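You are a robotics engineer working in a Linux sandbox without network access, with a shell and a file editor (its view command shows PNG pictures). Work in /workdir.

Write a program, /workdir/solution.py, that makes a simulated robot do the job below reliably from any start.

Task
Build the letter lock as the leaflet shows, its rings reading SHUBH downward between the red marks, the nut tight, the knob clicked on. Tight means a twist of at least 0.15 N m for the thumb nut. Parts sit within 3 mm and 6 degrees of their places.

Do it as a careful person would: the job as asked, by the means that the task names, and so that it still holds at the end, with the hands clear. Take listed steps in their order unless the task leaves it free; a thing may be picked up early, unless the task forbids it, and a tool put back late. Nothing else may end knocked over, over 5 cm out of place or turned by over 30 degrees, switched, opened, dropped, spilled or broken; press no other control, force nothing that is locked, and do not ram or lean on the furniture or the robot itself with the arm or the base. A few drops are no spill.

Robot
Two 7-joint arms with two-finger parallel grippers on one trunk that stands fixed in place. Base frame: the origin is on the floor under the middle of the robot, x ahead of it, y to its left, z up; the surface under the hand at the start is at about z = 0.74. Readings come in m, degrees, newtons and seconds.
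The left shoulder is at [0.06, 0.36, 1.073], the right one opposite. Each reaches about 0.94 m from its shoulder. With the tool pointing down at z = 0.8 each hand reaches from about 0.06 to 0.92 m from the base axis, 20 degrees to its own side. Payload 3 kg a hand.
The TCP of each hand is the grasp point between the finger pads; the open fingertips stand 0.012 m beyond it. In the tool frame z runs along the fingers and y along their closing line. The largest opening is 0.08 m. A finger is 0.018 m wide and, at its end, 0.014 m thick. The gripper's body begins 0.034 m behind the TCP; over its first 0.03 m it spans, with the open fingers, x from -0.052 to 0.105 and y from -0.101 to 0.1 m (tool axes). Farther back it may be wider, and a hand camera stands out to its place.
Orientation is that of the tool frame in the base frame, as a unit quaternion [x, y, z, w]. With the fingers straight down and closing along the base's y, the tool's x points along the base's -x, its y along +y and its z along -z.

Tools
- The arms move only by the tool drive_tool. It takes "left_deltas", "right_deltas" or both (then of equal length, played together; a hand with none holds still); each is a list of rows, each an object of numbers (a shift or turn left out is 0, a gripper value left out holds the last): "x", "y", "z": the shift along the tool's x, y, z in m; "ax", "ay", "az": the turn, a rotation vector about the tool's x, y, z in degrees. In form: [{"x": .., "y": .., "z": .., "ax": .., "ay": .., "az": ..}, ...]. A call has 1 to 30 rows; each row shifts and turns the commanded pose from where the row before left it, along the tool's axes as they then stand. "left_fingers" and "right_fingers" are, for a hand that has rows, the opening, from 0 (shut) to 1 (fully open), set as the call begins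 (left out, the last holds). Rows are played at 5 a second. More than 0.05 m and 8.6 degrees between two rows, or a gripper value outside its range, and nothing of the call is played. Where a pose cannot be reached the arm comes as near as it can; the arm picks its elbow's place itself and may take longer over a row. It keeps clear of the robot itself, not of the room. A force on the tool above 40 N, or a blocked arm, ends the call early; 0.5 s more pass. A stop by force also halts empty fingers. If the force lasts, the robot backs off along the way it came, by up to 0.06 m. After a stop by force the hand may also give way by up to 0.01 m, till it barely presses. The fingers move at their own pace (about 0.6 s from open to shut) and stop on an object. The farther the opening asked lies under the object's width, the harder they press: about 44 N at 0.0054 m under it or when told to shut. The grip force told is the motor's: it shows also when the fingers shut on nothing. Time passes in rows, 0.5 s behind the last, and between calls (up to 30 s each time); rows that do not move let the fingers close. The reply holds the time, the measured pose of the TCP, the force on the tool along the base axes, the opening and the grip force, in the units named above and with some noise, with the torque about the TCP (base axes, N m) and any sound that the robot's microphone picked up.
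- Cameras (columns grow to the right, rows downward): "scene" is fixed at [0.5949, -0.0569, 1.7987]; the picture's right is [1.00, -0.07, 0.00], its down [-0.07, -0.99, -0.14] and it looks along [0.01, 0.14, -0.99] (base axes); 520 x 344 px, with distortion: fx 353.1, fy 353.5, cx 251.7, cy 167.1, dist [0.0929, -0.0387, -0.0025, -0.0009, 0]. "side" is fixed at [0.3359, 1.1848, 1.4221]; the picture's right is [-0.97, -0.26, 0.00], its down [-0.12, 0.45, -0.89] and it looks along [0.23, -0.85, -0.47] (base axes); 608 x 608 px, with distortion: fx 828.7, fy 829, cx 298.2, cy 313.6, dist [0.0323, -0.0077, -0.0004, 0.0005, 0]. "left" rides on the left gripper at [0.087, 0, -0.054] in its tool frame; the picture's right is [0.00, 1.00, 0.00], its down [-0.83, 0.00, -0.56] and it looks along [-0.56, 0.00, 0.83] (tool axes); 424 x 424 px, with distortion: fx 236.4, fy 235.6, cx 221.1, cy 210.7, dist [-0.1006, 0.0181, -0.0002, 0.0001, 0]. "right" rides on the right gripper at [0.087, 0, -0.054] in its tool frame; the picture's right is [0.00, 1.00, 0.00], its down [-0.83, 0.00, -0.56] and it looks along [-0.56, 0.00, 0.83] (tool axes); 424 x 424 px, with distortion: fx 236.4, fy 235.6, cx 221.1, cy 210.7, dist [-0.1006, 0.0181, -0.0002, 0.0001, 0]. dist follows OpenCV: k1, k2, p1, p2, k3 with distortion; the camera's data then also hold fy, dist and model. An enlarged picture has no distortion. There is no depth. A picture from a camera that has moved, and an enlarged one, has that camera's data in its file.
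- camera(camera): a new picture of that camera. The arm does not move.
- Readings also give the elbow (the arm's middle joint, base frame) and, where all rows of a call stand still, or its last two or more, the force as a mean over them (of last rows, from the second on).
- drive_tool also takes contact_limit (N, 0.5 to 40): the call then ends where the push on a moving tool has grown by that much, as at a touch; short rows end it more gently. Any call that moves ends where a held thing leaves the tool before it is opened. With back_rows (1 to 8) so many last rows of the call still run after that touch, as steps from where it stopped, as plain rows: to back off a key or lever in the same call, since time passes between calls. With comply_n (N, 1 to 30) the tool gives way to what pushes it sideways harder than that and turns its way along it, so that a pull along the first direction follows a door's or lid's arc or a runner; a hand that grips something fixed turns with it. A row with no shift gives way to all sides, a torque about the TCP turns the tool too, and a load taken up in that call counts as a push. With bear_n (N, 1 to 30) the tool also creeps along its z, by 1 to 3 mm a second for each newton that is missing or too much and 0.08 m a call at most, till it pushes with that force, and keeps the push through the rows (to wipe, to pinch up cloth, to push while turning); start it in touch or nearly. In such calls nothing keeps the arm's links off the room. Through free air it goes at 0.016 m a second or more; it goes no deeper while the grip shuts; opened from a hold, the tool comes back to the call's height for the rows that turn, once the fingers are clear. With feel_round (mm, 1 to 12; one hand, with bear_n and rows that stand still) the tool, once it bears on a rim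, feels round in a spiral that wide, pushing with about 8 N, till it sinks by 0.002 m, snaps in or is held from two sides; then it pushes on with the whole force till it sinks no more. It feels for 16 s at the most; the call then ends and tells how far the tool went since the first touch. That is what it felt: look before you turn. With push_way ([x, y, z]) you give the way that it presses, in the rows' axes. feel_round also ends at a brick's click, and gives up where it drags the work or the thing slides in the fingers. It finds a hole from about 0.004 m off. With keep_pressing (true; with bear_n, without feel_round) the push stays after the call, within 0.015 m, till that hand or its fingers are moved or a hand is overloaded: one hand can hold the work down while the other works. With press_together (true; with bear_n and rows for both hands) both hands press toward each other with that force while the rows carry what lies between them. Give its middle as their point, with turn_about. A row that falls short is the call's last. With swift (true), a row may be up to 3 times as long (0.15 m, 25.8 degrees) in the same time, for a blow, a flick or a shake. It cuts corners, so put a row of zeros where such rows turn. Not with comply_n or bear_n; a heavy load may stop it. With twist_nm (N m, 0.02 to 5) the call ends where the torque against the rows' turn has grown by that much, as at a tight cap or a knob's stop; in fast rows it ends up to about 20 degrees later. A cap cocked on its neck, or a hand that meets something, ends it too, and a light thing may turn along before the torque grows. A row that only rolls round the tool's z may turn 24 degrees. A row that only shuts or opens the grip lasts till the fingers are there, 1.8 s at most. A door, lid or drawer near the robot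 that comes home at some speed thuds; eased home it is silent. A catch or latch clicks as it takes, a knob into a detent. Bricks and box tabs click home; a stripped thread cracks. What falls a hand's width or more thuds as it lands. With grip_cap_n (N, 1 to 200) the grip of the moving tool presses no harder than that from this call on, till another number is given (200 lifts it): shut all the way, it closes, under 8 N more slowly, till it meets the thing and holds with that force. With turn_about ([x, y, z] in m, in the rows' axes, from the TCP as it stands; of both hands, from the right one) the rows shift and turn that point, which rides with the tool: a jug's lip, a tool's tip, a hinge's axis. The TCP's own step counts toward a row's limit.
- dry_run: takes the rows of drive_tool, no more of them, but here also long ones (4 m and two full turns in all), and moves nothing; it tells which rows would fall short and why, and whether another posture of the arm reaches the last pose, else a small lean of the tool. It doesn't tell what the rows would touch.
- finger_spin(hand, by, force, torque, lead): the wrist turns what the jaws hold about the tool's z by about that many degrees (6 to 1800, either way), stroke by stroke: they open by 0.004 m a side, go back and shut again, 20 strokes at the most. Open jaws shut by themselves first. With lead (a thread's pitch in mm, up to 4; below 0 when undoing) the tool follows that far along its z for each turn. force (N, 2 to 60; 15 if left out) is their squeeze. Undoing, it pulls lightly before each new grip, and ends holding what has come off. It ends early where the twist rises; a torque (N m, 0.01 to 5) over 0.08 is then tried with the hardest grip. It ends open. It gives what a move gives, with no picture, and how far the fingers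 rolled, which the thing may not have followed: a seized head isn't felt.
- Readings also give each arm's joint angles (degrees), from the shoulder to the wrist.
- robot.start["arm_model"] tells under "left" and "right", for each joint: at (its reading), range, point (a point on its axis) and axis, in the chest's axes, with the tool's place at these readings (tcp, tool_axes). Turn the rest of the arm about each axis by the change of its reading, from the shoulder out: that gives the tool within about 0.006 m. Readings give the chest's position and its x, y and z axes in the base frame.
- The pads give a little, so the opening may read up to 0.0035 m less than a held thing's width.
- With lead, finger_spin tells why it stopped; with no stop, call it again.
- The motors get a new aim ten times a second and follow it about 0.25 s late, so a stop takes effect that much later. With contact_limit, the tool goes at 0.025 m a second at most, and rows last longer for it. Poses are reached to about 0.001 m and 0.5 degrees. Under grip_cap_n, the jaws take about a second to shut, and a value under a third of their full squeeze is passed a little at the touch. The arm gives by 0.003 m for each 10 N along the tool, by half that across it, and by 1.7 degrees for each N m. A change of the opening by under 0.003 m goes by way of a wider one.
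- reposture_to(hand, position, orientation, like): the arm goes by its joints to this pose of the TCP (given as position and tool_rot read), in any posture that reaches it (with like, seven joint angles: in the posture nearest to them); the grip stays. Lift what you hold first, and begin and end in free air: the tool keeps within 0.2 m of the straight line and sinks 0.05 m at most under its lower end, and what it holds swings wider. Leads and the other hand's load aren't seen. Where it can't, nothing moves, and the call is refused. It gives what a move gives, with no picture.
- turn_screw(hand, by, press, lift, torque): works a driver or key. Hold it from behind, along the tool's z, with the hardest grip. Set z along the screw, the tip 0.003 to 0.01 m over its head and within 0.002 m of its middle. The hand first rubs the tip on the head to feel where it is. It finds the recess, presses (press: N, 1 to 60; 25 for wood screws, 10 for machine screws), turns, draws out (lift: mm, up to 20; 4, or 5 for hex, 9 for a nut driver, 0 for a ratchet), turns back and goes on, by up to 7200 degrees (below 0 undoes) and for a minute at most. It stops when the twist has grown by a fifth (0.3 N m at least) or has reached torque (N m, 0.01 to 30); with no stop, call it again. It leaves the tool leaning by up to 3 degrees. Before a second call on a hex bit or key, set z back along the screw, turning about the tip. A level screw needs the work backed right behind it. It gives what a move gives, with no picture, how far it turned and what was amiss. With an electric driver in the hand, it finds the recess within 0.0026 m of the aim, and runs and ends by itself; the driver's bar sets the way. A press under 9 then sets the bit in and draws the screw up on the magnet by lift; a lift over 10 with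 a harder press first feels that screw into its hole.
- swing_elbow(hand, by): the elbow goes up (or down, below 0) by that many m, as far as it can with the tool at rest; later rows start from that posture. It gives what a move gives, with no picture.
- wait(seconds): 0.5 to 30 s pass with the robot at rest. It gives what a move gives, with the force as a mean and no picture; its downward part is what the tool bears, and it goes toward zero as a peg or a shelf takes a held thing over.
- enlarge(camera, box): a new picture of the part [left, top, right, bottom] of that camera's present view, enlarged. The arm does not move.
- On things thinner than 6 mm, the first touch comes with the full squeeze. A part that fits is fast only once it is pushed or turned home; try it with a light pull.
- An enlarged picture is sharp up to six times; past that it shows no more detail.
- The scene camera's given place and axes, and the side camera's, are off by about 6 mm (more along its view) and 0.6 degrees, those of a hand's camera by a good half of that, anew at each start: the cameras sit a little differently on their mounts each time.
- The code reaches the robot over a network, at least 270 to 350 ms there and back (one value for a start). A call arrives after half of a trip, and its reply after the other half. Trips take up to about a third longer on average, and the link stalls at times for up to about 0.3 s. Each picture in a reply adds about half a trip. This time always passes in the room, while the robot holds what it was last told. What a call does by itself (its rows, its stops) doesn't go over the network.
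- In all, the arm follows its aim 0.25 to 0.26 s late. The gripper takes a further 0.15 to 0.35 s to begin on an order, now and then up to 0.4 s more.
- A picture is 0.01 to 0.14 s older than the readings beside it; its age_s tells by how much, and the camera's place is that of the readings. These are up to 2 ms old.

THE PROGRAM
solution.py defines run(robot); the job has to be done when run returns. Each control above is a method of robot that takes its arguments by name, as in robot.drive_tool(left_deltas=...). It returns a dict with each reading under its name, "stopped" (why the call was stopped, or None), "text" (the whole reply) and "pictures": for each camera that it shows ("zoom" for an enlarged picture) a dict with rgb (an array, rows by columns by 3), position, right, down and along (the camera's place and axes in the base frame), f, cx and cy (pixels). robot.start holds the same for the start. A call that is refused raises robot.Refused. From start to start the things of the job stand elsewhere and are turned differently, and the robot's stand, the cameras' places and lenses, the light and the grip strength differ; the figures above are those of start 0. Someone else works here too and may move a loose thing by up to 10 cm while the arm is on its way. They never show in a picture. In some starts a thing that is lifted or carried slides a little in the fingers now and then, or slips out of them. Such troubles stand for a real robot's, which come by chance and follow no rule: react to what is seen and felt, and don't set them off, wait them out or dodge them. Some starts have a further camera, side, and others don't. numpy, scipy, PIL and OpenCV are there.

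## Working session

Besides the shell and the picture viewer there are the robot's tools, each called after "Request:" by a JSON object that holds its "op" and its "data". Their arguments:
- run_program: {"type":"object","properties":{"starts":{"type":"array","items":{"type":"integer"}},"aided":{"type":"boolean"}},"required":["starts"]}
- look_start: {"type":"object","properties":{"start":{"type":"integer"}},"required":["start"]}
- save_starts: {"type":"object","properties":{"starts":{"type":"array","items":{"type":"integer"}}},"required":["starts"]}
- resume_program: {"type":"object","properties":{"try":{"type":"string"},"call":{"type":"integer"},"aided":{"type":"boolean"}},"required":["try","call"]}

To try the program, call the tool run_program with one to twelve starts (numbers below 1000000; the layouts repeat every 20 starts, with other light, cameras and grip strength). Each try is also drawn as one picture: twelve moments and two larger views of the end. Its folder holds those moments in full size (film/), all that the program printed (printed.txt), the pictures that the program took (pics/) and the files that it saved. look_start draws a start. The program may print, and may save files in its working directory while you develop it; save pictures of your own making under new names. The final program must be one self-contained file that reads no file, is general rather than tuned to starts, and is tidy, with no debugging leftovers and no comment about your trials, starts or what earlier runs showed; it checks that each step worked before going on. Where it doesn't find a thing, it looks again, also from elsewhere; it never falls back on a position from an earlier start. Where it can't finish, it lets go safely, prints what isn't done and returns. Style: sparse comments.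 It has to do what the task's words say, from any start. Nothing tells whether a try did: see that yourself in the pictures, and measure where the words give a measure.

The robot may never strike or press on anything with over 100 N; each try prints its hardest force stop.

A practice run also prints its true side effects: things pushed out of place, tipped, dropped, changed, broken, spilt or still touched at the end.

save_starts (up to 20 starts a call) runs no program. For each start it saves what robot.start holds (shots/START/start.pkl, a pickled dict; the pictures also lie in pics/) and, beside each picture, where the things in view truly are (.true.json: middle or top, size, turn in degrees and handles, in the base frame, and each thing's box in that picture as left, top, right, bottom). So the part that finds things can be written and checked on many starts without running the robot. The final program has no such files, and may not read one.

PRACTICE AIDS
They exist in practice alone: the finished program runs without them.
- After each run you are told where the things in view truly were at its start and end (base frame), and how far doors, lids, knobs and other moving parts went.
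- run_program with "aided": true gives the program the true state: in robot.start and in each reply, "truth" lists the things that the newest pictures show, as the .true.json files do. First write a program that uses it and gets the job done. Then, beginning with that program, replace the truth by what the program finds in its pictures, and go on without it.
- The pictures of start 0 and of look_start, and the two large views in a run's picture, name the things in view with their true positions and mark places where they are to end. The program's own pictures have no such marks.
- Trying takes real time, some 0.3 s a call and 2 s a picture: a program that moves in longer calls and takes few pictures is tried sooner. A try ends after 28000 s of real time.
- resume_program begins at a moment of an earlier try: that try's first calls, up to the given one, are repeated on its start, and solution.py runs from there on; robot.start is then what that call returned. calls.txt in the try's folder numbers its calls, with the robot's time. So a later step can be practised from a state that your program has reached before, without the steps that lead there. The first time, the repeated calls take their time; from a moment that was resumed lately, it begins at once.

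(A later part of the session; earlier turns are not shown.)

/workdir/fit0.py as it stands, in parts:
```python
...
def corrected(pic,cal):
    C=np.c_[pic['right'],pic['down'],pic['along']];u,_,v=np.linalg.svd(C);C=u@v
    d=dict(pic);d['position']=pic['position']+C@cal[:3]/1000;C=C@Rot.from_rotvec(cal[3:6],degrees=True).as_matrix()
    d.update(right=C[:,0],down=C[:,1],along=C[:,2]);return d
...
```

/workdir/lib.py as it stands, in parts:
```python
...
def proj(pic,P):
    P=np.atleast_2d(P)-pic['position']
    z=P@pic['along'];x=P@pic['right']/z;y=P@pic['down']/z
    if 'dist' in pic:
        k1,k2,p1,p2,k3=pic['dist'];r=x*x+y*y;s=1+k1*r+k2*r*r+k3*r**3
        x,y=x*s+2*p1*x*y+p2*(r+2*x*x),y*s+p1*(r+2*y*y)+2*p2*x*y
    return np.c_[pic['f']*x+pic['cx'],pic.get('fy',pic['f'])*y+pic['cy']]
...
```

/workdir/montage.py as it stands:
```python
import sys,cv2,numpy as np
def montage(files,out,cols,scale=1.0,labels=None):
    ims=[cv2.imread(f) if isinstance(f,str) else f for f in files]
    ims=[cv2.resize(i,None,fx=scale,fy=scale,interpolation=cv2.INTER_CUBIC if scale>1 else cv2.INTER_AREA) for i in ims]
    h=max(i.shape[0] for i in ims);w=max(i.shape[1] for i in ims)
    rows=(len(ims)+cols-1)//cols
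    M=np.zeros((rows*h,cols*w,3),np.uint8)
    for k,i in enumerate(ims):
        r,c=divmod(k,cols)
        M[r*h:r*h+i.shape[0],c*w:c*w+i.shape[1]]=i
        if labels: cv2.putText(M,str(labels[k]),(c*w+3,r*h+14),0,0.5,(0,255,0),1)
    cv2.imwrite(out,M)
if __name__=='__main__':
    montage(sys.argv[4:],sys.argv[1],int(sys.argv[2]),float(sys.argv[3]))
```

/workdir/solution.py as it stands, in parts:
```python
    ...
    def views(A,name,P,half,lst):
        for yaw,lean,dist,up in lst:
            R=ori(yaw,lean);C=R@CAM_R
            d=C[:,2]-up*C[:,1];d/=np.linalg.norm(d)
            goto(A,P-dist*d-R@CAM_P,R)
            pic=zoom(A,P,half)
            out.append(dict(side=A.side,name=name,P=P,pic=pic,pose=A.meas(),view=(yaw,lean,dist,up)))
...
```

View /workdir/v/a.png

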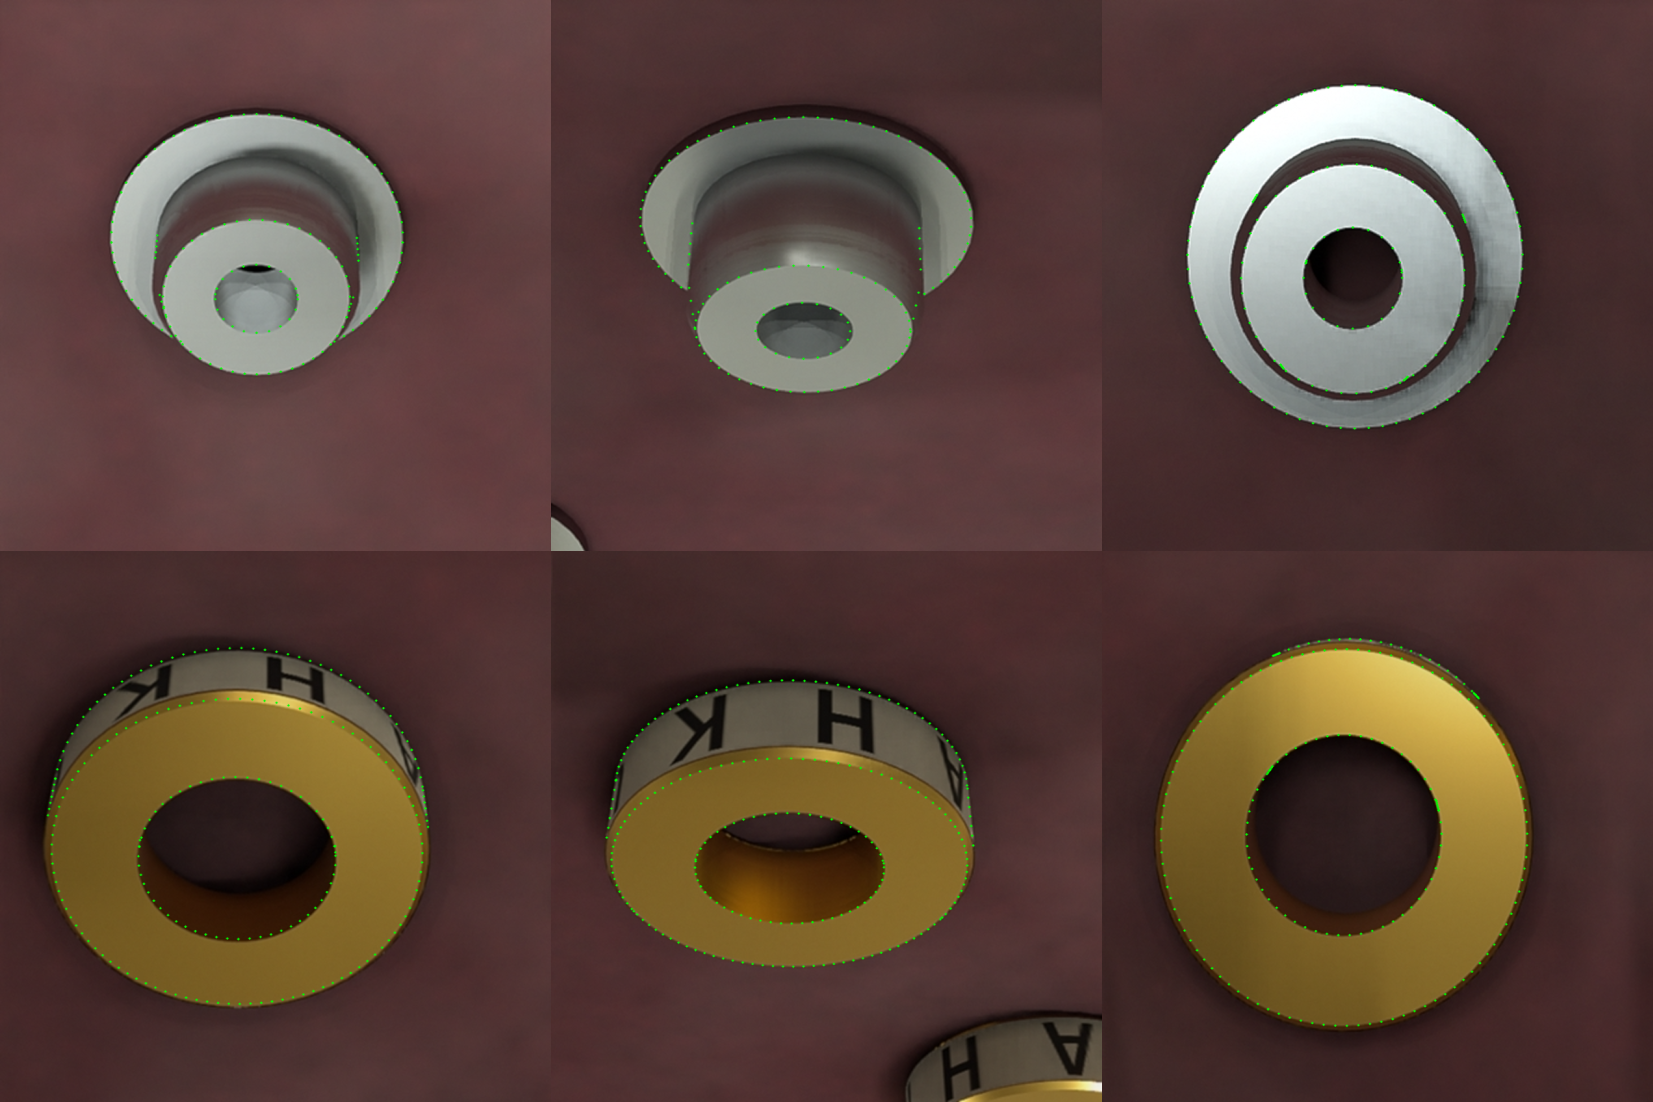

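```bash
cd /workdir; cat > prof.py <<'E'
from fit0 import *
o=pickle.load(open('runs/006_start0/views.pkl','rb'));cal=dict(zip(('left','right'),np.load('cal0.npy')))
def side(i,c,zr,S=14,w=16):
    v=o[i];pic=corrected(v['pic'],cal[v['side']]);c=np.array(c,float)
    e=pic['position']*1000-c;t=np.array([e[1],-e[0],0]);t/=-np.linalg.norm(t)
    X,Z=np.meshgrid(np.arange(-w*S,w*S)/S,np.arange(zr[1]*S,zr[0]*S,-1)/S)
    P=c+X.reshape(-1,1)*t+Z.reshape(-1,1)*[0,0,1]
    uv=proj(pic,P/1000).reshape(*X.shape,2).astype(np.float32)
    im=cv2.remap(pic['rgb'],uv[...,0],uv[...,1],cv2.INTER_CUBIC)[...,::-1].copy();im=(np.sqrt(im/255.)*255).astype(np.uint8)
    for x in range(-w,w,2):
        for z in range(zr[0],zr[1],2): cv2.circle(im,((x+w)*S,(zr[1]-z)*S),2 if x==0 or z%10==0 else 1,(0,255,0),-1)
    print(i,'elev',np.degrees(np.arctan2(e[2],np.hypot(*e[:2]))).round(1))
    return im
ims=[side(19,(629,113,862),(-24,6)),side(35,(734,-192,759),(-6,32)),side(36,(717,-112,759),(-10,26),w=18),side(42,(734,-52,860),(-30,6)),side(13,(464,380,741),(-12,22)),side(5,(574.2,348.9,758.9),(-14,24),w=18)]
montage(ims,'v/a.png',3,1)
def top(i,c,w=(32,70),S=8):
    v=o[i];pic=corrected(v['pic'],cal[v['side']]);c=np.array(c,float)
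    Y,X=np.meshgrid(np.arange(w[0]*S,-w[1]*S,-1)/S,np.arange(w[0]*S,-w[0]*S,-1)/S)
    P=c+np.c_[X.ravel(),Y.ravel(),0*X.ravel()]
    uv=proj(pic,P/1000).reshape(*X.shape,2).astype(np.float32)
    im=cv2.remap(pic['rgb'],uv[...,0],uv[...,1],cv2.INTER_CUBIC)[...,::-1].copy()
    for x in range(-w[0],w[1],4):
        for z in range(-w[0],w[0],4): cv2.circle(im,((x+w[0])*S,(w[0]-z)*S),2 if x%20==0 or z%20==0 else 1,(255,0,0),-1)
    return im
montage([top(16,(734,268,776)),top(20,(629,113,773))],'v/b.png',2,1)
E
python3 prof.py
```

```text
19 elev 18.9
35 elev 26.5
36 elev 25.7
42 elev 16.2
13 elev 35.2
5 elev 36.1
```

View /workdir/v/a.png

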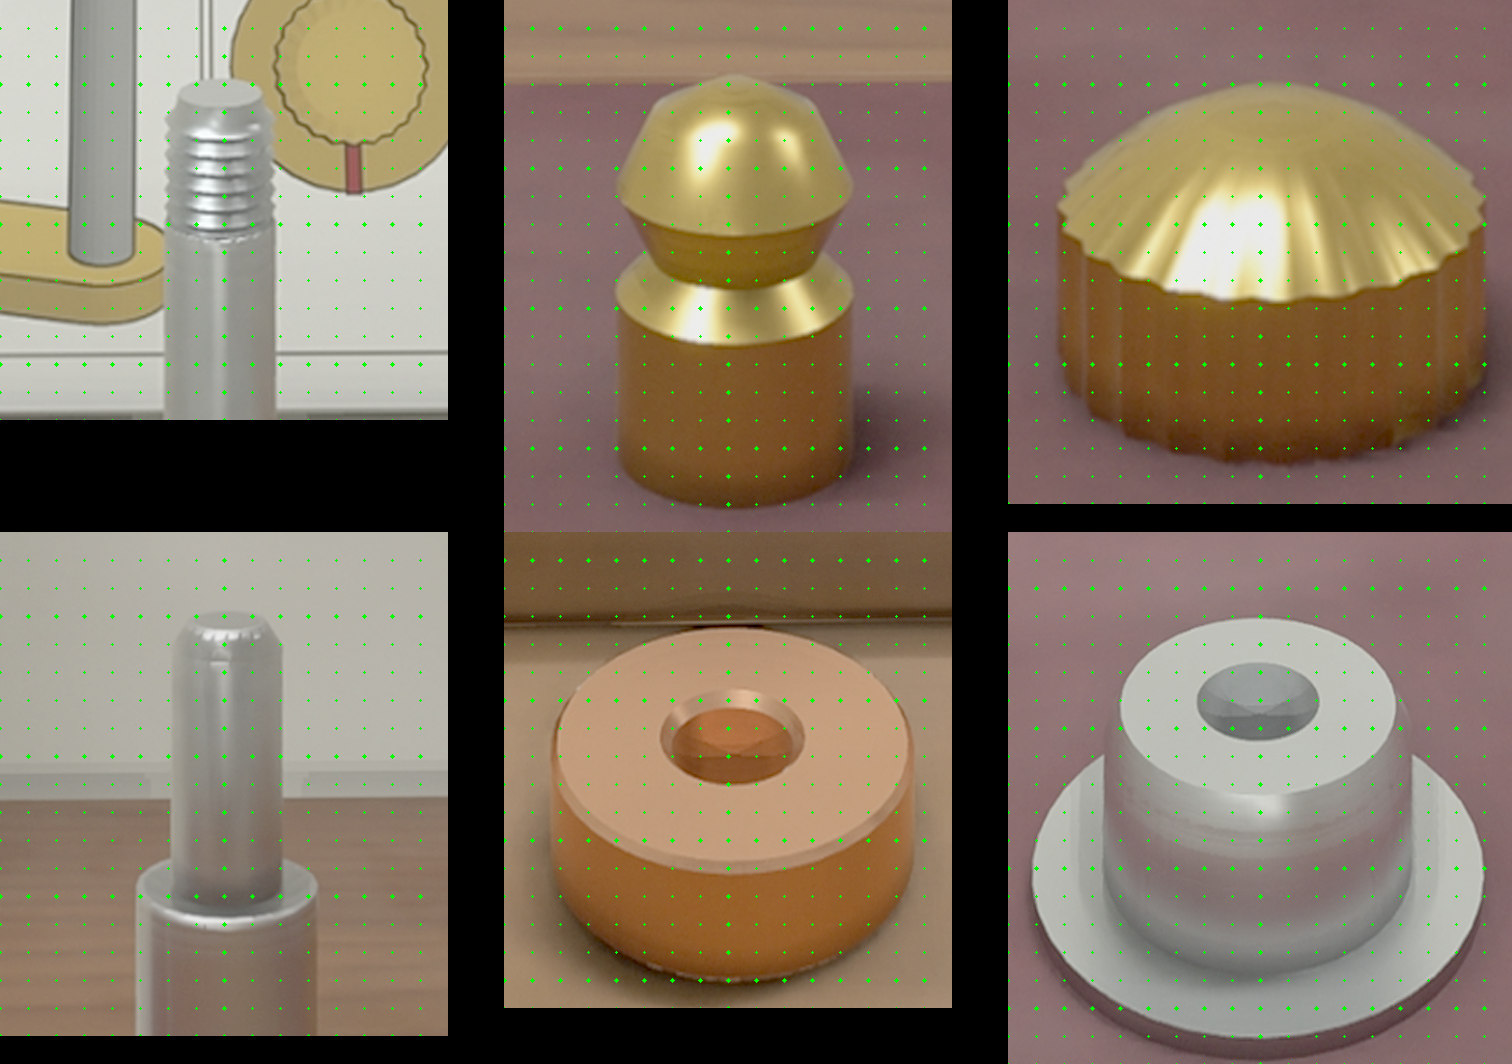

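View /workdir/v/b.png

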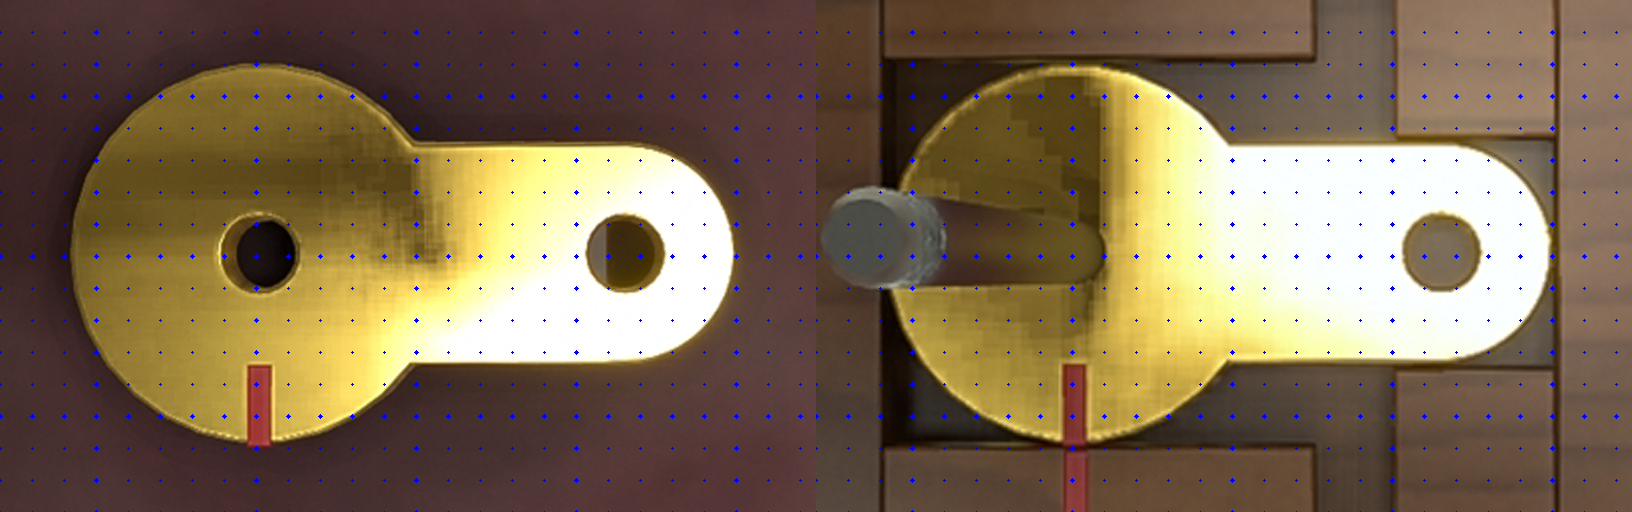

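```bash
cd /workdir
mkdir -p src; cat > src/a_geometry.py <<'E'
"""Builds the five-ring letter lock with both arms, guided by the hand cameras and by touch."""
import cv2
import numpy as np
from scipy.optimize import least_squares
from scipy.spatial.transform import Rotation

MM = 0.001
UP = np.array([0.0, 0.0, 1.0])
TABLE_Z = 0.74
MAT_THICKNESS = 0.0185
CLEARANCE = 0.125  # above the mat, the hands pass over everything
MAX_OPENING = 0.08


class Trouble(Exception):
    """A step did not work out."""


def turn(axis, degrees):
    return Rotation.from_euler(axis, degrees, degrees=True).as_matrix()


def pose(place=(0, 0, 0), axes=np.eye(3)):
    frame = np.eye(4)
    frame[:3, :3], frame[:3, 3] = axes, place
    return frame


def shifted(frame, by):
    return pose(frame[:3, 3] + by, frame[:3, :3])


def apply(frame, points):
    return points @ frame[:3, :3].T + frame[:3, 3]


def unit(v):
    return v / np.linalg.norm(v, axis=-1, keepdims=True)


def wrap(degrees):
    return (degrees + 180) % 360 - 180


def bearing(v):
    return np.degrees(np.arctan2(v[1], v[0]))


def angle_between(a, b):
    return np.degrees(np.arccos(np.clip(np.sum(unit(a) * unit(b), axis=-1), -1, 1)))


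def gap(a, b):
    return float(np.hypot(a[0] - b[0], a[1] - b[1]))


def rotation_vector(axes):
    return Rotation.from_matrix(axes).as_rotvec(degrees=True)


def rotation(vector):
    return Rotation.from_rotvec(vector, degrees=True).as_matrix()


def tool_axes(yaw, lean):
    """Fingers down, then leaned toward the camera's side and turned about the vertical."""
    return turn("z", yaw) @ turn("y", 180 + lean)


def circle(radius, height, count, start=0.0, end=360.0):
    a = np.radians(start + (end - start) * (np.arange(count) + 0.5) / count)
    return np.c_[radius * np.cos(a), radius * np.sin(a), np.full(count, height)]


def hand_boxes(opening):
    """Lower and upper corners of the boxes that cover a hand, in the tool frame."""
    w = opening / 2 / MM
    boxes = [[(-9, w, -6), (9, w + 14, 12)], [(-9, -w - 14, -6), (9, -w, 12)],
             [(-10, w + 8, -34), (10, w + 25, -6)], [(-10, -w - 25, -34), (10, -w - 8, -6)],
             [(-18, -102, -55), (18, 102, -34)], [(-27, -102, -117), (27, 102, -55)],
             [(-52, -17, -84), (-29, 17, -47)], [(77, -14, -83), (109, 14, -49)],
             [(27, -6, -98), (80, 6, -72)], [(-45, -90, -215), (45, 90, -110)]]
    return np.array(boxes) * MM


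def box_corners(boxes):
    pick = np.array([(i, j, k) for i in (0, 1) for j in (0, 1) for k in (0, 1)])
    return boxes[:, pick, [0, 1, 2]].reshape(-1, 3)


def box_distance(boxes, points):
    """Distance of each point from each box, as an array of boxes by points."""
    outside = np.maximum(boxes[:, None, 0] - points, points - boxes[:, None, 1])
    return np.linalg.norm(np.maximum(outside, 0), axis=2) + np.minimum(outside.max(axis=2), 0)


E
cat > src/b_vision.py <<'E'
class Picture:
    """An enlarged hand-camera picture, with the camera's pose corrected for its mounting."""

    def __init__(self, data, mounting):
        self.rgb = data["rgb"]
        self.focal, self.centre = data["f"], np.array([data["cx"], data["cy"]])
        axes = Rotation.from_matrix(np.c_[data["right"], data["down"], data["along"]]).as_matrix()
        self.nominal = pose(data["position"], axes)
        self.mount(mounting)
        smooth = cv2.GaussianBlur(np.sqrt(self.rgb.astype(np.float32)) * 16, (0, 0), 1.0)
        self.gx, self.gy = cv2.Sobel(smooth, -1, 1, 0) / 8, cv2.Sobel(smooth, -1, 0, 1) / 8
        xx, xy, yy = (self.gx ** 2).sum(2), (self.gx * self.gy).sum(2), (self.gy ** 2).sum(2)
        self.floor = max(1.5, 2.5 * float(np.sqrt(np.median(xx + yy))))
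        self.grain = np.dstack([xx - yy, 2 * xy]) / (xx + yy + self.floor ** 2)[..., None]

    def mount(self, mounting):
        self.frame = self.nominal @ mounting
        self.eye = self.frame[:3, 3]

    def project(self, points):
        local = (points - self.eye) @ self.frame[:3, :3]
        return self.focal * local[..., :2] / local[..., 2:] + self.centre

    def ground(self, pixels, z):
        flat = (np.asarray(pixels) - self.centre) / self.focal
        rays = np.concatenate([flat, np.ones_like(flat[..., :1])], axis=-1) @ self.frame[:3, :3].T
        return self.eye + rays * (z - self.eye[2]) / rays[..., 2:]

    def shows(self, pixels, margin=2):
        return np.all((pixels > margin) & (pixels < np.array(self.rgb.shape[1::-1]) - 1 - margin), axis=-1)

    @staticmethod
    def sample(image, pixels):
        return cv2.remap(image, pixels.astype(np.float32), None, cv2.INTER_LINEAR)

    def colour(self, points):
        return np.median(self.sample(self.rgb, self.project(points)[None])[0], axis=0)

    def trace(self, frame, edges):
        """Pixels and image normals of a shape's edge points."""
        points, tangents = edges
        pixels = self.project(apply(frame, points))
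        along = unit(self.project(apply(frame, points + 1e-4 * tangents)) - pixels)
        return pixels, np.c_[-along[:, 1], along[:, 0]]

    def support(self, pixels, normals):
        """For each point, how clearly an edge of the right direction runs through it (-1 to 1)."""
        found = self.sample(self.grain, pixels[:, None] + np.array([-1.0, 0, 1])[:, None] * normals[:, None])
        return np.einsum("nkc,nc->nk", found, doubled(normals)).max(axis=1)

    def match(self, pixels, normals, reach):
        """Edge support of a traced shape for each shift of up to reach pixels."""
        low = np.floor(pixels.min(axis=0)).astype(int)
        spots = np.round(pixels - low).astype(int)
        size = spots.max(axis=0) + 1
        template = np.zeros((size[1], size[0], 2), np.float32)
        np.add.at(template, (spots[:, 1], spots[:, 0]), doubled(normals))
        offset = np.float32([[1, 0, reach - low[0]], [0, 1, reach - low[1]]])
        window = cv2.warpAffine(self.grain, offset, tuple(int(v) for v in size + 2 * reach))
        return cv2.matchTemplate(cv2.GaussianBlur(window, (0, 0), 0.8), template, cv2.TM_CCORR) / len(pixels)

    def nearest_edges(self, pixels, normals, reach):
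        steps = np.arange(-reach - 1, reach + 1.01, 0.25)
        line = pixels[:, None] + steps[:, None] * normals[:, None]
        slope = np.linalg.norm(self.sample(self.gx, line) * normals[:, 0, None, None]
                               + self.sample(self.gy, line) * normals[:, 1, None, None], axis=2)
        slope = cv2.GaussianBlur(slope, (9, 1), 2.0)
        peaks = np.zeros_like(slope)
        peaks[:, 1:-1] = slope[:, 1:-1] * ((slope[:, 1:-1] >= slope[:, 2:]) & (slope[:, 1:-1] > slope[:, :-2]))
        best = (peaks * np.exp(-(steps / reach) ** 2)).argmax(axis=1)
        strength = peaks[np.arange(len(best)), best] ** 2
        return pixels + steps[best, None] * normals, strength / (strength + 4 * self.floor ** 2)


def doubled(normals):
    return np.c_[normals[:, 0] ** 2 - normals[:, 1] ** 2, 2 * normals[:, 0] * normals[:, 1]]


class Turned:
    """A solid of revolution, from its half section in mm; corners marked True show as edges."""

    def __init__(self, *section):
        self.section = np.array([corner[:2] for corner in section], float)
        self.rims = [corner[:2] for corner in section if corner[2:]]
        self.radius, self.height = self.section.max(axis=0) * MM
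        self.solid = np.zeros((1100, 300), np.uint8)
        cv2.fillPoly(self.solid, [np.round(self.section * 10).astype(np.int32) + [0, 20]], 1)
        self.solid = cv2.erode(self.solid, np.ones((3, 3), np.uint8))

    def hides(self, points, eye):
        steps = np.geomspace(0.3, 60, 50)[:, None]
        way = points[:, None] / MM + unit(eye - points)[:, None] * steps
        r = np.clip(np.hypot(way[..., 0], way[..., 1]) * 10 + 0.5, 0, 299).astype(int)
        z = np.clip(way[..., 2] * 10 + 20.5, 0, 1099).astype(int)
        return self.solid[z, r].any(axis=1)

    def edges(self, eye):
        points = [circle(r, z, int(16 + 3 * r)) for r, z in self.rims]
        tangents = [np.cross(UP, rim) for rim in points]
        distance, height = np.hypot(eye[0], eye[1]) / MM + 1e-6, eye[2] / MM
        for start, end in zip(self.section, self.section[1:]):
            dr, dz = end - start
            if dz <= 0 or abs(dz * start[0] + dr * (height - start[1])) >= dz * distance:
                continue
            half = np.degrees(np.arccos((dz * start[0] + dr * (height - start[1])) / (dz * distance)))
            count = int(np.hypot(dr, dz) * min(1, distance / abs(height - start[1] + 1e-6)) / 1.5)
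            r, z = (start + np.outer((np.arange(count) + 0.5) / max(count, 1), end - start)).T
            for side in (-half, half):
                axes = turn("z", bearing(eye) + side)
                points.append(np.c_[r, 0 * r, z] @ axes.T)
                tangents.append(np.tile(axes @ [dr, 0, dz], (count, 1)))
        points, tangents = np.vstack(points) * MM, unit(np.vstack(tangents))
        seen = ~self.hides(points, eye)
        return points[seen], tangents[seen]


class Plate:
    """The keyhole-shaped plate: origin under its disc, x toward the bar's hole, optionally with the spindle."""
    radius, height, span = 0.024, 0.008, 0.046

    def __init__(self, post=None):
        self.post = post
        arcs = [(circle(23.7, 8, 70, 37, 323), 0), (circle(13.7, 8, 26, -90, 90), 46), (circle(4.9, 8, 28), 46)]
        if not post:
            arcs.append((circle(4.9, 8, 28), 0))
        sides = np.array([(x, y, 8) for x in np.arange(21, 46, 1.8) for y in (-13.7, 13.7)])
        self.points = np.vstack([arc + [x, 0, 0] for arc, x in arcs] + [sides]) * MM
        self.tangents = unit(np.vstack([np.cross(UP, arc) for arc, _ in arcs] + [[[1, 0, 0]] * len(sides)]))

    def edges(self, eye):
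        if not self.post:
            return self.points, self.tangents
        top = self.height * UP
        seen = ~self.post.hides(self.points - top, eye - top)
        points, tangents = self.post.edges(eye - top)
        return np.vstack([self.points[seen], points + top]), np.vstack([self.tangents[seen], tangents])


SPINDLE = Turned((0, 0), (4, 0), (4, 87.3), (3, 89, True), (0, 89))
SHAPES = {
    "base": Plate(SPINDLE),
    "plate": Plate(),
    "ring": Turned((11.25, 0), (22, 0), (22, 9.2), (21.2, 10, True), (11.25, 10, True)),
    "hub": Turned((4.32, 0), (16, 0), (16, 1, True), (10.95, 1), (10.95, 9), (9.8, 12, True), (4.32, 12, True)),
    "spacer": Turned((4.35, 0), (13, 0), (13, 7.5), (12.6, 8, True), (5.1, 8, True), (4.35, 7.25)),
    "nut": Turned((0, 0), (15, 0), (15, 11.5, True), (8, 16.3), (0, 18)),
    "knob": Turned((0, 0), (8.5, 0), (8.5, 12, True), (5.5, 15), (8.5, 19.5, True), (5.5, 24.7), (0, 26.4)),
    "bar": Turned((0, 0), (4, 0), (4, 7), (6.5, 7), (6.5, 77, True), (4, 77), (4, 94.3), (2.7, 96, True), (0, 96)),
}


def visible_edges(picture, shape, frame, hidden=None):
    points, tangents = shape.edges(apply(np.linalg.inv(frame), picture.eye))
    seen = picture.shows(picture.project(apply(frame, points)))
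    if hidden:
        seen &= ~hidden(apply(frame, points))
    return points[seen], tangents[seen]


def nudged(frame, change):
    """The frame shifted (mm) and turned about its origin (degrees), along the base axes."""
    return pose(frame[:3, 3] + change[:3] * MM, rotation(change[3:]) @ frame[:3, :3])


def fit_shape(pictures, shape, guess, freedom, reach=0.0, hidden=None):
    """Fits a shape to the edges in the pictures and returns its frame and edge support.

    Each row of freedom is one way in which the frame may change, as large as is plausible;
    reach is how far off sideways the guess may be.
    """
    freedom = np.array(freedom, float)
    change = np.zeros(len(freedom))
    for step, window in enumerate((5, 4, 3, 2, 2)):
        frame, seen = nudged(guess, change @ freedom), []
        for picture in pictures:
            edges = visible_edges(picture, shape, frame, hidden)
            if len(edges[0]) < 12:
                return guess, 0.0
            pixels, normals = picture.trace(frame, edges)
            if reach and step == 0:
                pixels = pixels + best_shift(picture, pixels, normals, frame, reach)
            seen.append((picture, edges[0], normals, *picture.nearest_edges(pixels, normals, window)))

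        def misfit(trial):
            moved = nudged(guess, trial @ freedom)
            return np.concatenate([((picture.project(apply(moved, points)) - found) * normals).sum(1) * weight
                                   for picture, points, normals, found, weight in seen] + [trial])

        change = least_squares(misfit, change, loss="soft_l1", f_scale=0.7, max_nfev=12).x
    frame = nudged(guess, change @ freedom)
    return frame, min(edge_support(picture, shape, frame, hidden) for picture in pictures)


def best_shift(picture, pixels, normals, frame, reach):
    reach = int(reach * picture.focal / np.linalg.norm(frame[:3, 3] - picture.eye)) + 1
    scores = picture.match(pixels, normals, reach)
    return np.array(np.unravel_index(scores.argmax(), scores.shape))[::-1] - reach


def edge_support(picture, shape, frame, hidden=None):
    edges = visible_edges(picture, shape, frame, hidden)
    return float(picture.support(*picture.trace(frame, edges)).mean()) if len(edges[0]) >= 12 else 0.0


def fit_mounting(pictures, shape, guess, mounting):
    """Finds how a camera sits on its hand from several views of one part lying still."""
    known = np.r_[mounting[:3, 3] / MM, rotation_vector(mounting[:3, :3]), 0, 0, 0]
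    spread = np.array([4, 4, 4, 0.4, 0.4, 0.4, 30, 30, 10])

    def arrange(trial):
        for picture in pictures:
            picture.mount(nudged(np.eye(4), trial[:6]))
        return shifted(guess, trial[6:] * MM)

    for step, window in enumerate((5, 4, 3, 2, 2)):
        frame, seen = arrange(known), []
        for picture in pictures:
            edges = visible_edges(picture, shape, frame)
            if len(edges[0]) < 12:
                return mounting, guess, 0.0
            pixels, normals = picture.trace(frame, edges)
            if step < 3:
                pixels = pixels + best_shift(picture, pixels, normals, frame, (0.018, 0.004, 0.002)[step])
            seen.append((picture, edges[0], normals, *picture.nearest_edges(pixels, normals, window)))

        def misfit(trial):
            moved = arrange(trial)
            return np.concatenate([((picture.project(apply(moved, points)) - found) * normals).sum(1) * weight
                                   for picture, points, normals, found, weight in seen] + [3 * trial / spread])

        known = least_squares(misfit, known, loss="soft_l1", f_scale=2.0, x_scale=spread, max_nfev=25).x
    frame = arrange(known)
    return nudged(np.eye(4), known[:6]), frame, min(edge_support(picture, shape, frame) for picture in pictures)


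E
cat > src/c_arm.py <<'E'
class Chain:
    """One arm's kinematics, for many poses at once."""

    def __init__(self, start, side):
        model = start["arm_model"][side]
        chest = pose(start["chest position"], np.array(start["chest axes"]).T)
        self.zero = np.array(model["at"])
        self.low, self.high = np.array(model["range"]).T
        self.points = apply(chest, np.array(model["point"]))
        self.axes = unit(np.array(model["axis"]) @ chest[:3, :3].T)
        self.tool = chest @ pose(model["tcp"], Rotation.from_matrix(np.array(model["tool_axes"]).T).as_matrix())

    def forward(self, joints):
        frames, points, axes = np.tile(np.eye(4), (len(joints), 1, 1)), [], []
        for point, axis, angles in zip(self.points, self.axes, (joints - self.zero).T):
            points.append(frames[:, :3, :3] @ point + frames[:, :3, 3])
            axes.append(frames[:, :3, :3] @ axis)
            link = np.tile(np.eye(4), (len(joints), 1, 1))
            link[:, :3, :3] = rotation(np.outer(angles, axis))
            link[:, :3, 3] = point - link[:, :3, :3] @ point
            frames = frames @ link
        return frames @ self.tool, np.stack(points, axis=1), np.stack(axes, axis=1)

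    def inverse(self, goals):
        """Elbow-up joint angles for the goals, and their strain: under 1 is well within reach."""
        goals = np.array(goals)
        joints = np.tile([0.0, 30, 0, 100, 0, 50, 0], (len(goals), 1))
        frames, points, axes = self.forward(joints)
        swing = bearing((goals[:, :3, 3] - self.points[0]).T) - bearing((frames[:, :3, 3] - self.points[0]).T)
        roll = bearing(goals[:, :3, 1].T) - bearing(frames[:, :3, 1].T) - swing
        middle = (self.low[6] + self.high[6]) / 2
        joints[:, 0] = wrap(swing * np.sign(axes[:, 0, 2]))
        joints[:, 6] = wrap(roll * np.sign(axes[:, 6, 2]) - middle) + middle
        low = np.maximum(self.low, [-180, -180, 0, 30, -180, 0, -360])
        high = np.minimum(self.high, [180, 180, 0, 180, 180, 180, 360])
        for _ in range(25):
            frames, points, axes = self.forward(joints)
            twist = np.radians(rotation_vector(goals[:, :3, :3] @ frames[:, :3, :3].transpose(0, 2, 1)))
            error = np.c_[goals[:, :3, 3] - frames[:, :3, 3], 0.3 * twist]
            jacobian = np.concatenate([np.cross(axes, frames[:, None, :3, 3] - points), 0.3 * axes], axis=2)
            jacobian[:, 2] = 0
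            normal = jacobian @ jacobian.transpose(0, 2, 1) + 1e-4 * np.eye(7)
            step = np.degrees(np.linalg.solve(normal, jacobian @ error[..., None]))[..., 0]
            joints = np.clip(joints + step / np.maximum(1, np.abs(step).max(axis=1, keepdims=True) / 20), low, high)
        to_limit = np.minimum(joints - self.low, self.high - joints).min(axis=1)
        strain = np.max([(80 - joints[:, 3]) / 35, (40 - joints[:, 5]) / 22, (25 - to_limit) / 18,
                         np.linalg.norm(error, axis=1) / MM], axis=0)
        return joints, np.maximum(strain, 0)


class Arm:
    CAMERA = pose([0.087, 0, -0.054], turn("y", -34.3) @ turn("z", 90))

    def __init__(self, robot, side):
        self.robot, self.side = robot, side
        self.chain = Chain(robot.start, side)
        self.lens = robot.start["pictures"][side]
        self.mounting = np.eye(4)
        self.reply = robot.start
        self.aim = self.pose
        self.home = pose([0.42, 0.46 if side == "left" else -0.46, 1.05], tool_axes(0, 0))
        self.load = np.empty((0, 3))

    def reading(self, name):
        return np.array(self.reply[f"{self.side}_{name}"])

    @property
    def pose(self):
        return pose(self.reading("position"), Rotation.from_quat(self.reading("tool_rot")).as_matrix())

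    @property
    def opening(self):
        return float(self.reading("opening"))

    @property
    def camera(self):
        return self.CAMERA @ self.mounting

    def follow(self, frames, opening=None, rest=0, step=0.04, swing=7.5, **options):
        """Drives the tool through the frames and returns why it was stopped, if it was."""
        path = [self.aim]
        for frame in frames:
            start = path[-1]
            shift, twist = frame[:3, 3] - start[:3, 3], rotation_vector(frame[:3, :3] @ start[:3, :3].T)
            count = int(max(np.linalg.norm(shift) / step, np.linalg.norm(twist) / swing)) + 1
            path += [pose(start[:3, 3] + shift * share, rotation(twist * share) @ start[:3, :3])
                     for share in np.arange(1, count + 1) / count]
        path += path[-1:] * rest
        rows = []
        for start, end in zip(path, path[1:]):
            change = np.linalg.inv(start) @ end
            values = np.r_[change[:3, 3], rotation_vector(change[:3, :3])]
            rows.append(dict(zip(("x", "y", "z", "ax", "ay", "az"), values.round(6).tolist())))
        if opening is not None:
            options[f"{self.side}_fingers"] = float(np.clip(opening / MAX_OPENING, 0, 1))
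        for first in range(0, len(rows), 30):
            self.reply = self.robot.drive_tool(**{f"{self.side}_deltas": rows[first:first + 30]}, **options)
            if self.reply["stopped"]:
                self.aim = self.pose
                return self.reply["stopped"]
        self.aim = path[-1]
        miss = np.linalg.inv(self.aim) @ self.pose
        if np.linalg.norm(miss[:3, 3]) > 0.004 or np.linalg.norm(rotation_vector(miss[:3, :3])) > 1.0:
            self.aim = self.pose
        return None

    def move(self, frames, **options):
        stopped = self.follow(frames, **options)
        if stopped:
            raise Trouble(f"the {self.side} arm was stopped: {stopped}")

    def settle(self, goal, within=0.0005):
        for _ in range(5):
            miss = goal[:3, 3] - self.pose[:3, 3]
            if np.linalg.norm(miss) < within:
                return
            self.aim = shifted(goal, -0.7 * miss)
            self.move([goal], rest=1)

    def set_fingers(self, opening):
        self.move([], opening=opening, rest=6)

    def raised(self, frame, floor):
        """The frame lifted till the hand and its load are above the floor."""
        lowest = apply(frame, np.vstack([box_corners(hand_boxes(MAX_OPENING)), self.load]))[:, 2].min()
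        return shifted(frame, max(0.0, floor - lowest) * UP)

    def travel(self, goal, floor, opening=None):
        """Goes up, and along an easy way for the joints to the goal or the point over it that clears the floor."""
        start, goal = self.raised(self.aim, floor), self.raised(goal, floor)
        if start[2, 3] > self.aim[2, 3] + 0.003:
            self.move([start], step=0.025)
        joints = self.chain.inverse([start, goal])[0]
        shares = np.linspace(0, 1, int(np.abs(joints[1] - joints[0]).max() / 5) + 2)
        model = self.chain.forward(joints[0] + np.outer(shares, joints[1] - joints[0]))[0]
        ends = np.array([np.r_[(want[:3, 3] - got[:3, 3]) / MM, rotation_vector(want[:3, :3] @ got[:3, :3].T)]
                         for want, got in ((start, model[0]), (goal, model[-1]))])
        path = [self.raised(nudged(frame, [1 - share, share] @ ends), floor) for frame, share in zip(model, shares)]
        self.move(path[1:], opening=opening, rest=1)
        if np.linalg.norm(self.aim - goal) > 1e-6:
            self.move([goal], rest=1)
        if np.linalg.norm(self.pose[:3, 3] - goal[:3, 3]) > 0.006:
            raise Trouble(f"the {self.side} arm did not get to its place")

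    def look(self, place, half):
        """An enlarged picture of what lies within half of the place."""
        local = apply(np.linalg.inv(self.pose @ self.camera), place)
        flat = local[:2] / local[2] + max(half / local[2], 0.14) * np.array([[-1, -1], [1, 1], [-1, 1], [1, -1]])
        square = np.sum(flat ** 2, axis=1, keepdims=True)
        k1, k2 = self.lens["dist"][:2]
        pixels = self.lens["f"] * flat * (1 + k1 * square + k2 * square ** 2) + [self.lens["cx"], self.lens["cy"]]
        box = np.clip([pixels.min(axis=0), pixels.max(axis=0)], 0, np.array(self.lens["rgb"].shape[1::-1]) - 1)
        if np.min(box[1] - box[0]) < 20:
            raise Trouble("the place is out of the camera's view")
        data = self.robot.enlarge(camera=self.side, box=[int(v) for v in box.ravel()])["pictures"]["zoom"]
        return Picture(data, self.mounting)

    def viewpoint(self, place, distance, yaw, lean, rise=0.0):
        """The tool frame that shows the place rise degrees above the middle of the camera's view."""
        camera = pose(axes=tool_axes(yaw, lean)) @ self.camera
        sight = camera[:3, :3] @ turn("x", rise) @ UP
        return pose(place - distance * sight - camera[:3, 3], tool_axes(yaw, lean)), sight

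    def best_viewpoint(self, place, distance, wanted=-UP, rise=0.0):
        views = [self.viewpoint(place, distance, yaw, lean, rise)
                 for yaw in range(-120, 121, 15) for lean in range(-20, 41, 10)]
        frames, sights = (np.array(column) for column in zip(*views))
        strain = self.chain.inverse(frames)[1]
        cost = (angle_between(sights, wanted) + 0.05 * angle_between(frames[:, :3, 1], self.aim[:3, 1])
                + 10 * np.minimum(strain, 50) + 500 * (strain > 1))
        return frames[cost.argmin()], cost.min()


E
cat > t_survey.py <<'E'
import pickle
def run(robot):
    arms={s:Arm(robot,s) for s in ('left','right')}
    mat=TABLE_Z+MAT_THICKNESS;floor=mat+CLEARANCE
    out=dict(tiles=[],cal={},truth=[])
    for a in arms.values(): a.travel(a.home,floor)
    T={}
    for t in robot.start['truth']: T.setdefault(t['name'],[]).append(np.array(t['centre']))
    out['truth']=robot.start['truth']
    for side,ys in (('left',(0.42,0.21,0.0)),('right',(-0.42,-0.21))):
        a=arms[side]
        for i,y in enumerate(ys):
            for x in (0.55,0.78)[::1-2*(i%2)]:
                P=np.array([x,y,mat])
                f,c=a.best_viewpoint(P,0.34,rise=8)
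                a.travel(f,floor);pic=a.look(P,0.145);out['tiles'].append((side,P,pic.__dict__|dict(gx=0,gy=0,grain=0)))
        kind,name=(('hub','steel hub') if side=='left' else ('ring','letter ring'))
        P=min(T[name],key=lambda p:gap(p,a.chain.points[0]));g=pose(np.r_[P[:2]+.003,mat])
        pics=[];s=1 if side=='left' else -1
        for yaw,lean,d,rise in ((-70,0,.22,0),(-70,30,.22,0),(0,10,.34,25),(0,-10,.22,-20),(70,0,.22,0),(85,40,.2,-15),(85,40,.33,20)):
            f,_=a.viewpoint(P,d,s*yaw,lean,rise);st=a.chain.inverse([a.raised(f,floor)])[1][0]
            if st>1: print('skip',yaw,lean,st);continue
            a.travel(f,floor);pics.append(a.look(P,SHAPES[kind].radius+.012))
        m,fr,sc=fit_mounting(pics,SHAPES[kind],g,np.eye(4));a.mounting=m;out['cal'][side]=m
        out['cal'+side]=[p.__dict__|dict(gx=0,gy=0,grain=0) for p in pics],g
        print(side,(m[:3,3]/MM).round(1),rotation_vector(m[:3,:3]).round(2),(fr[:3,3]/MM).round(1),P,round(sc,2),a.reading('joint angles'))
        tp=pose(np.r_[T['lock spindle'][0][:2]+[-0.02,0.36*s],mat+0.02],tool_axes(0,0))
        a.travel(tp,floor,opening=0.02);a.move([tp]);r=a.follow([shifted(tp,-0.012*UP)],step=0.0005,contact_limit=2)
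        print('touch',r,a.pose[2,3]-0.012,a.reading('ft_force'))
        a.travel(a.home,floor,opening=0.08);print(a.reading('joint angles'),a.reply['time_s'])
    pickle.dump(out,open('survey.pkl','wb'))
E
cat > build.sh <<'E'
#!/bin/bash
cd /workdir; cat src/*.py > core.py; cat core.py "$@" > solution.py; python3 -c "import solution" && wc -l solution.py
E
chmod +x build.sh; ./build.sh t_survey.py; python3 -c "
from core import *
import pickle,time
st=pickle.load(open('shots/0/start.pkl','rb'))
class R: start=st
a=Arm(R,'left');print(a.CAMERA.round(3));print((a.pose@a.CAMERA).round(4))
t=time.time();f,c=a.best_viewpoint(np.array([.78,0,.758]),.34,rise=8);print(f.round(2),c,time.time()-t,a.chain.inverse([f,a.home,a.pose]))
print(a.viewpoint(np.zeros(3),.2,0,0,20)[1])
"
```

```text
535 solution.py
[[ 0.    -0.826 -0.564  0.087]
 [ 1.     0.     0.     0.   ]
 [ 0.    -0.564  0.826 -0.054]
 [ 0.     0.     0.     1.   ]]
[[-0.      0.8261  0.5635  0.4512]
 [ 1.      0.      0.      0.2852]
 [-0.      0.5635 -0.8261  1.1664]
 [ 0.      0.      0.      1.    ]]
[[-0.   -1.   -0.    0.78]
 [-0.87  0.   -0.5   0.07]
 [ 0.5   0.   -0.87  1.01]
 [ 0.    0.    0.    1.  ]] 10.861431214631414 0.04094409942626953 (array([[ 1.61962663e+01,  4.16500500e+01,  0.00000000e+00,
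         7.06849907e+01,  3.26933814e+01,  6.27432207e+01,
         9.21410420e+01],
       [-1.54953515e+01, -2.96249776e+01,  0.00000000e+00,
         1.51297510e+02,  3.15009177e-03,  5.83299576e+01,
        -1.55175270e+01],
       [ 8.91299057e+00, -1.26116131e+01,  0.00000000e+00,
         1.26482270e+02,  1.91781799e-03,  6.61318331e+01,
         8.89272278e+00]]), array([2.66143121e-01, 1.27639444e-01, 6.89244270e-14]))
[ 2.46999013e-01 -7.59437276e-17 -9.69015731e-01]
```

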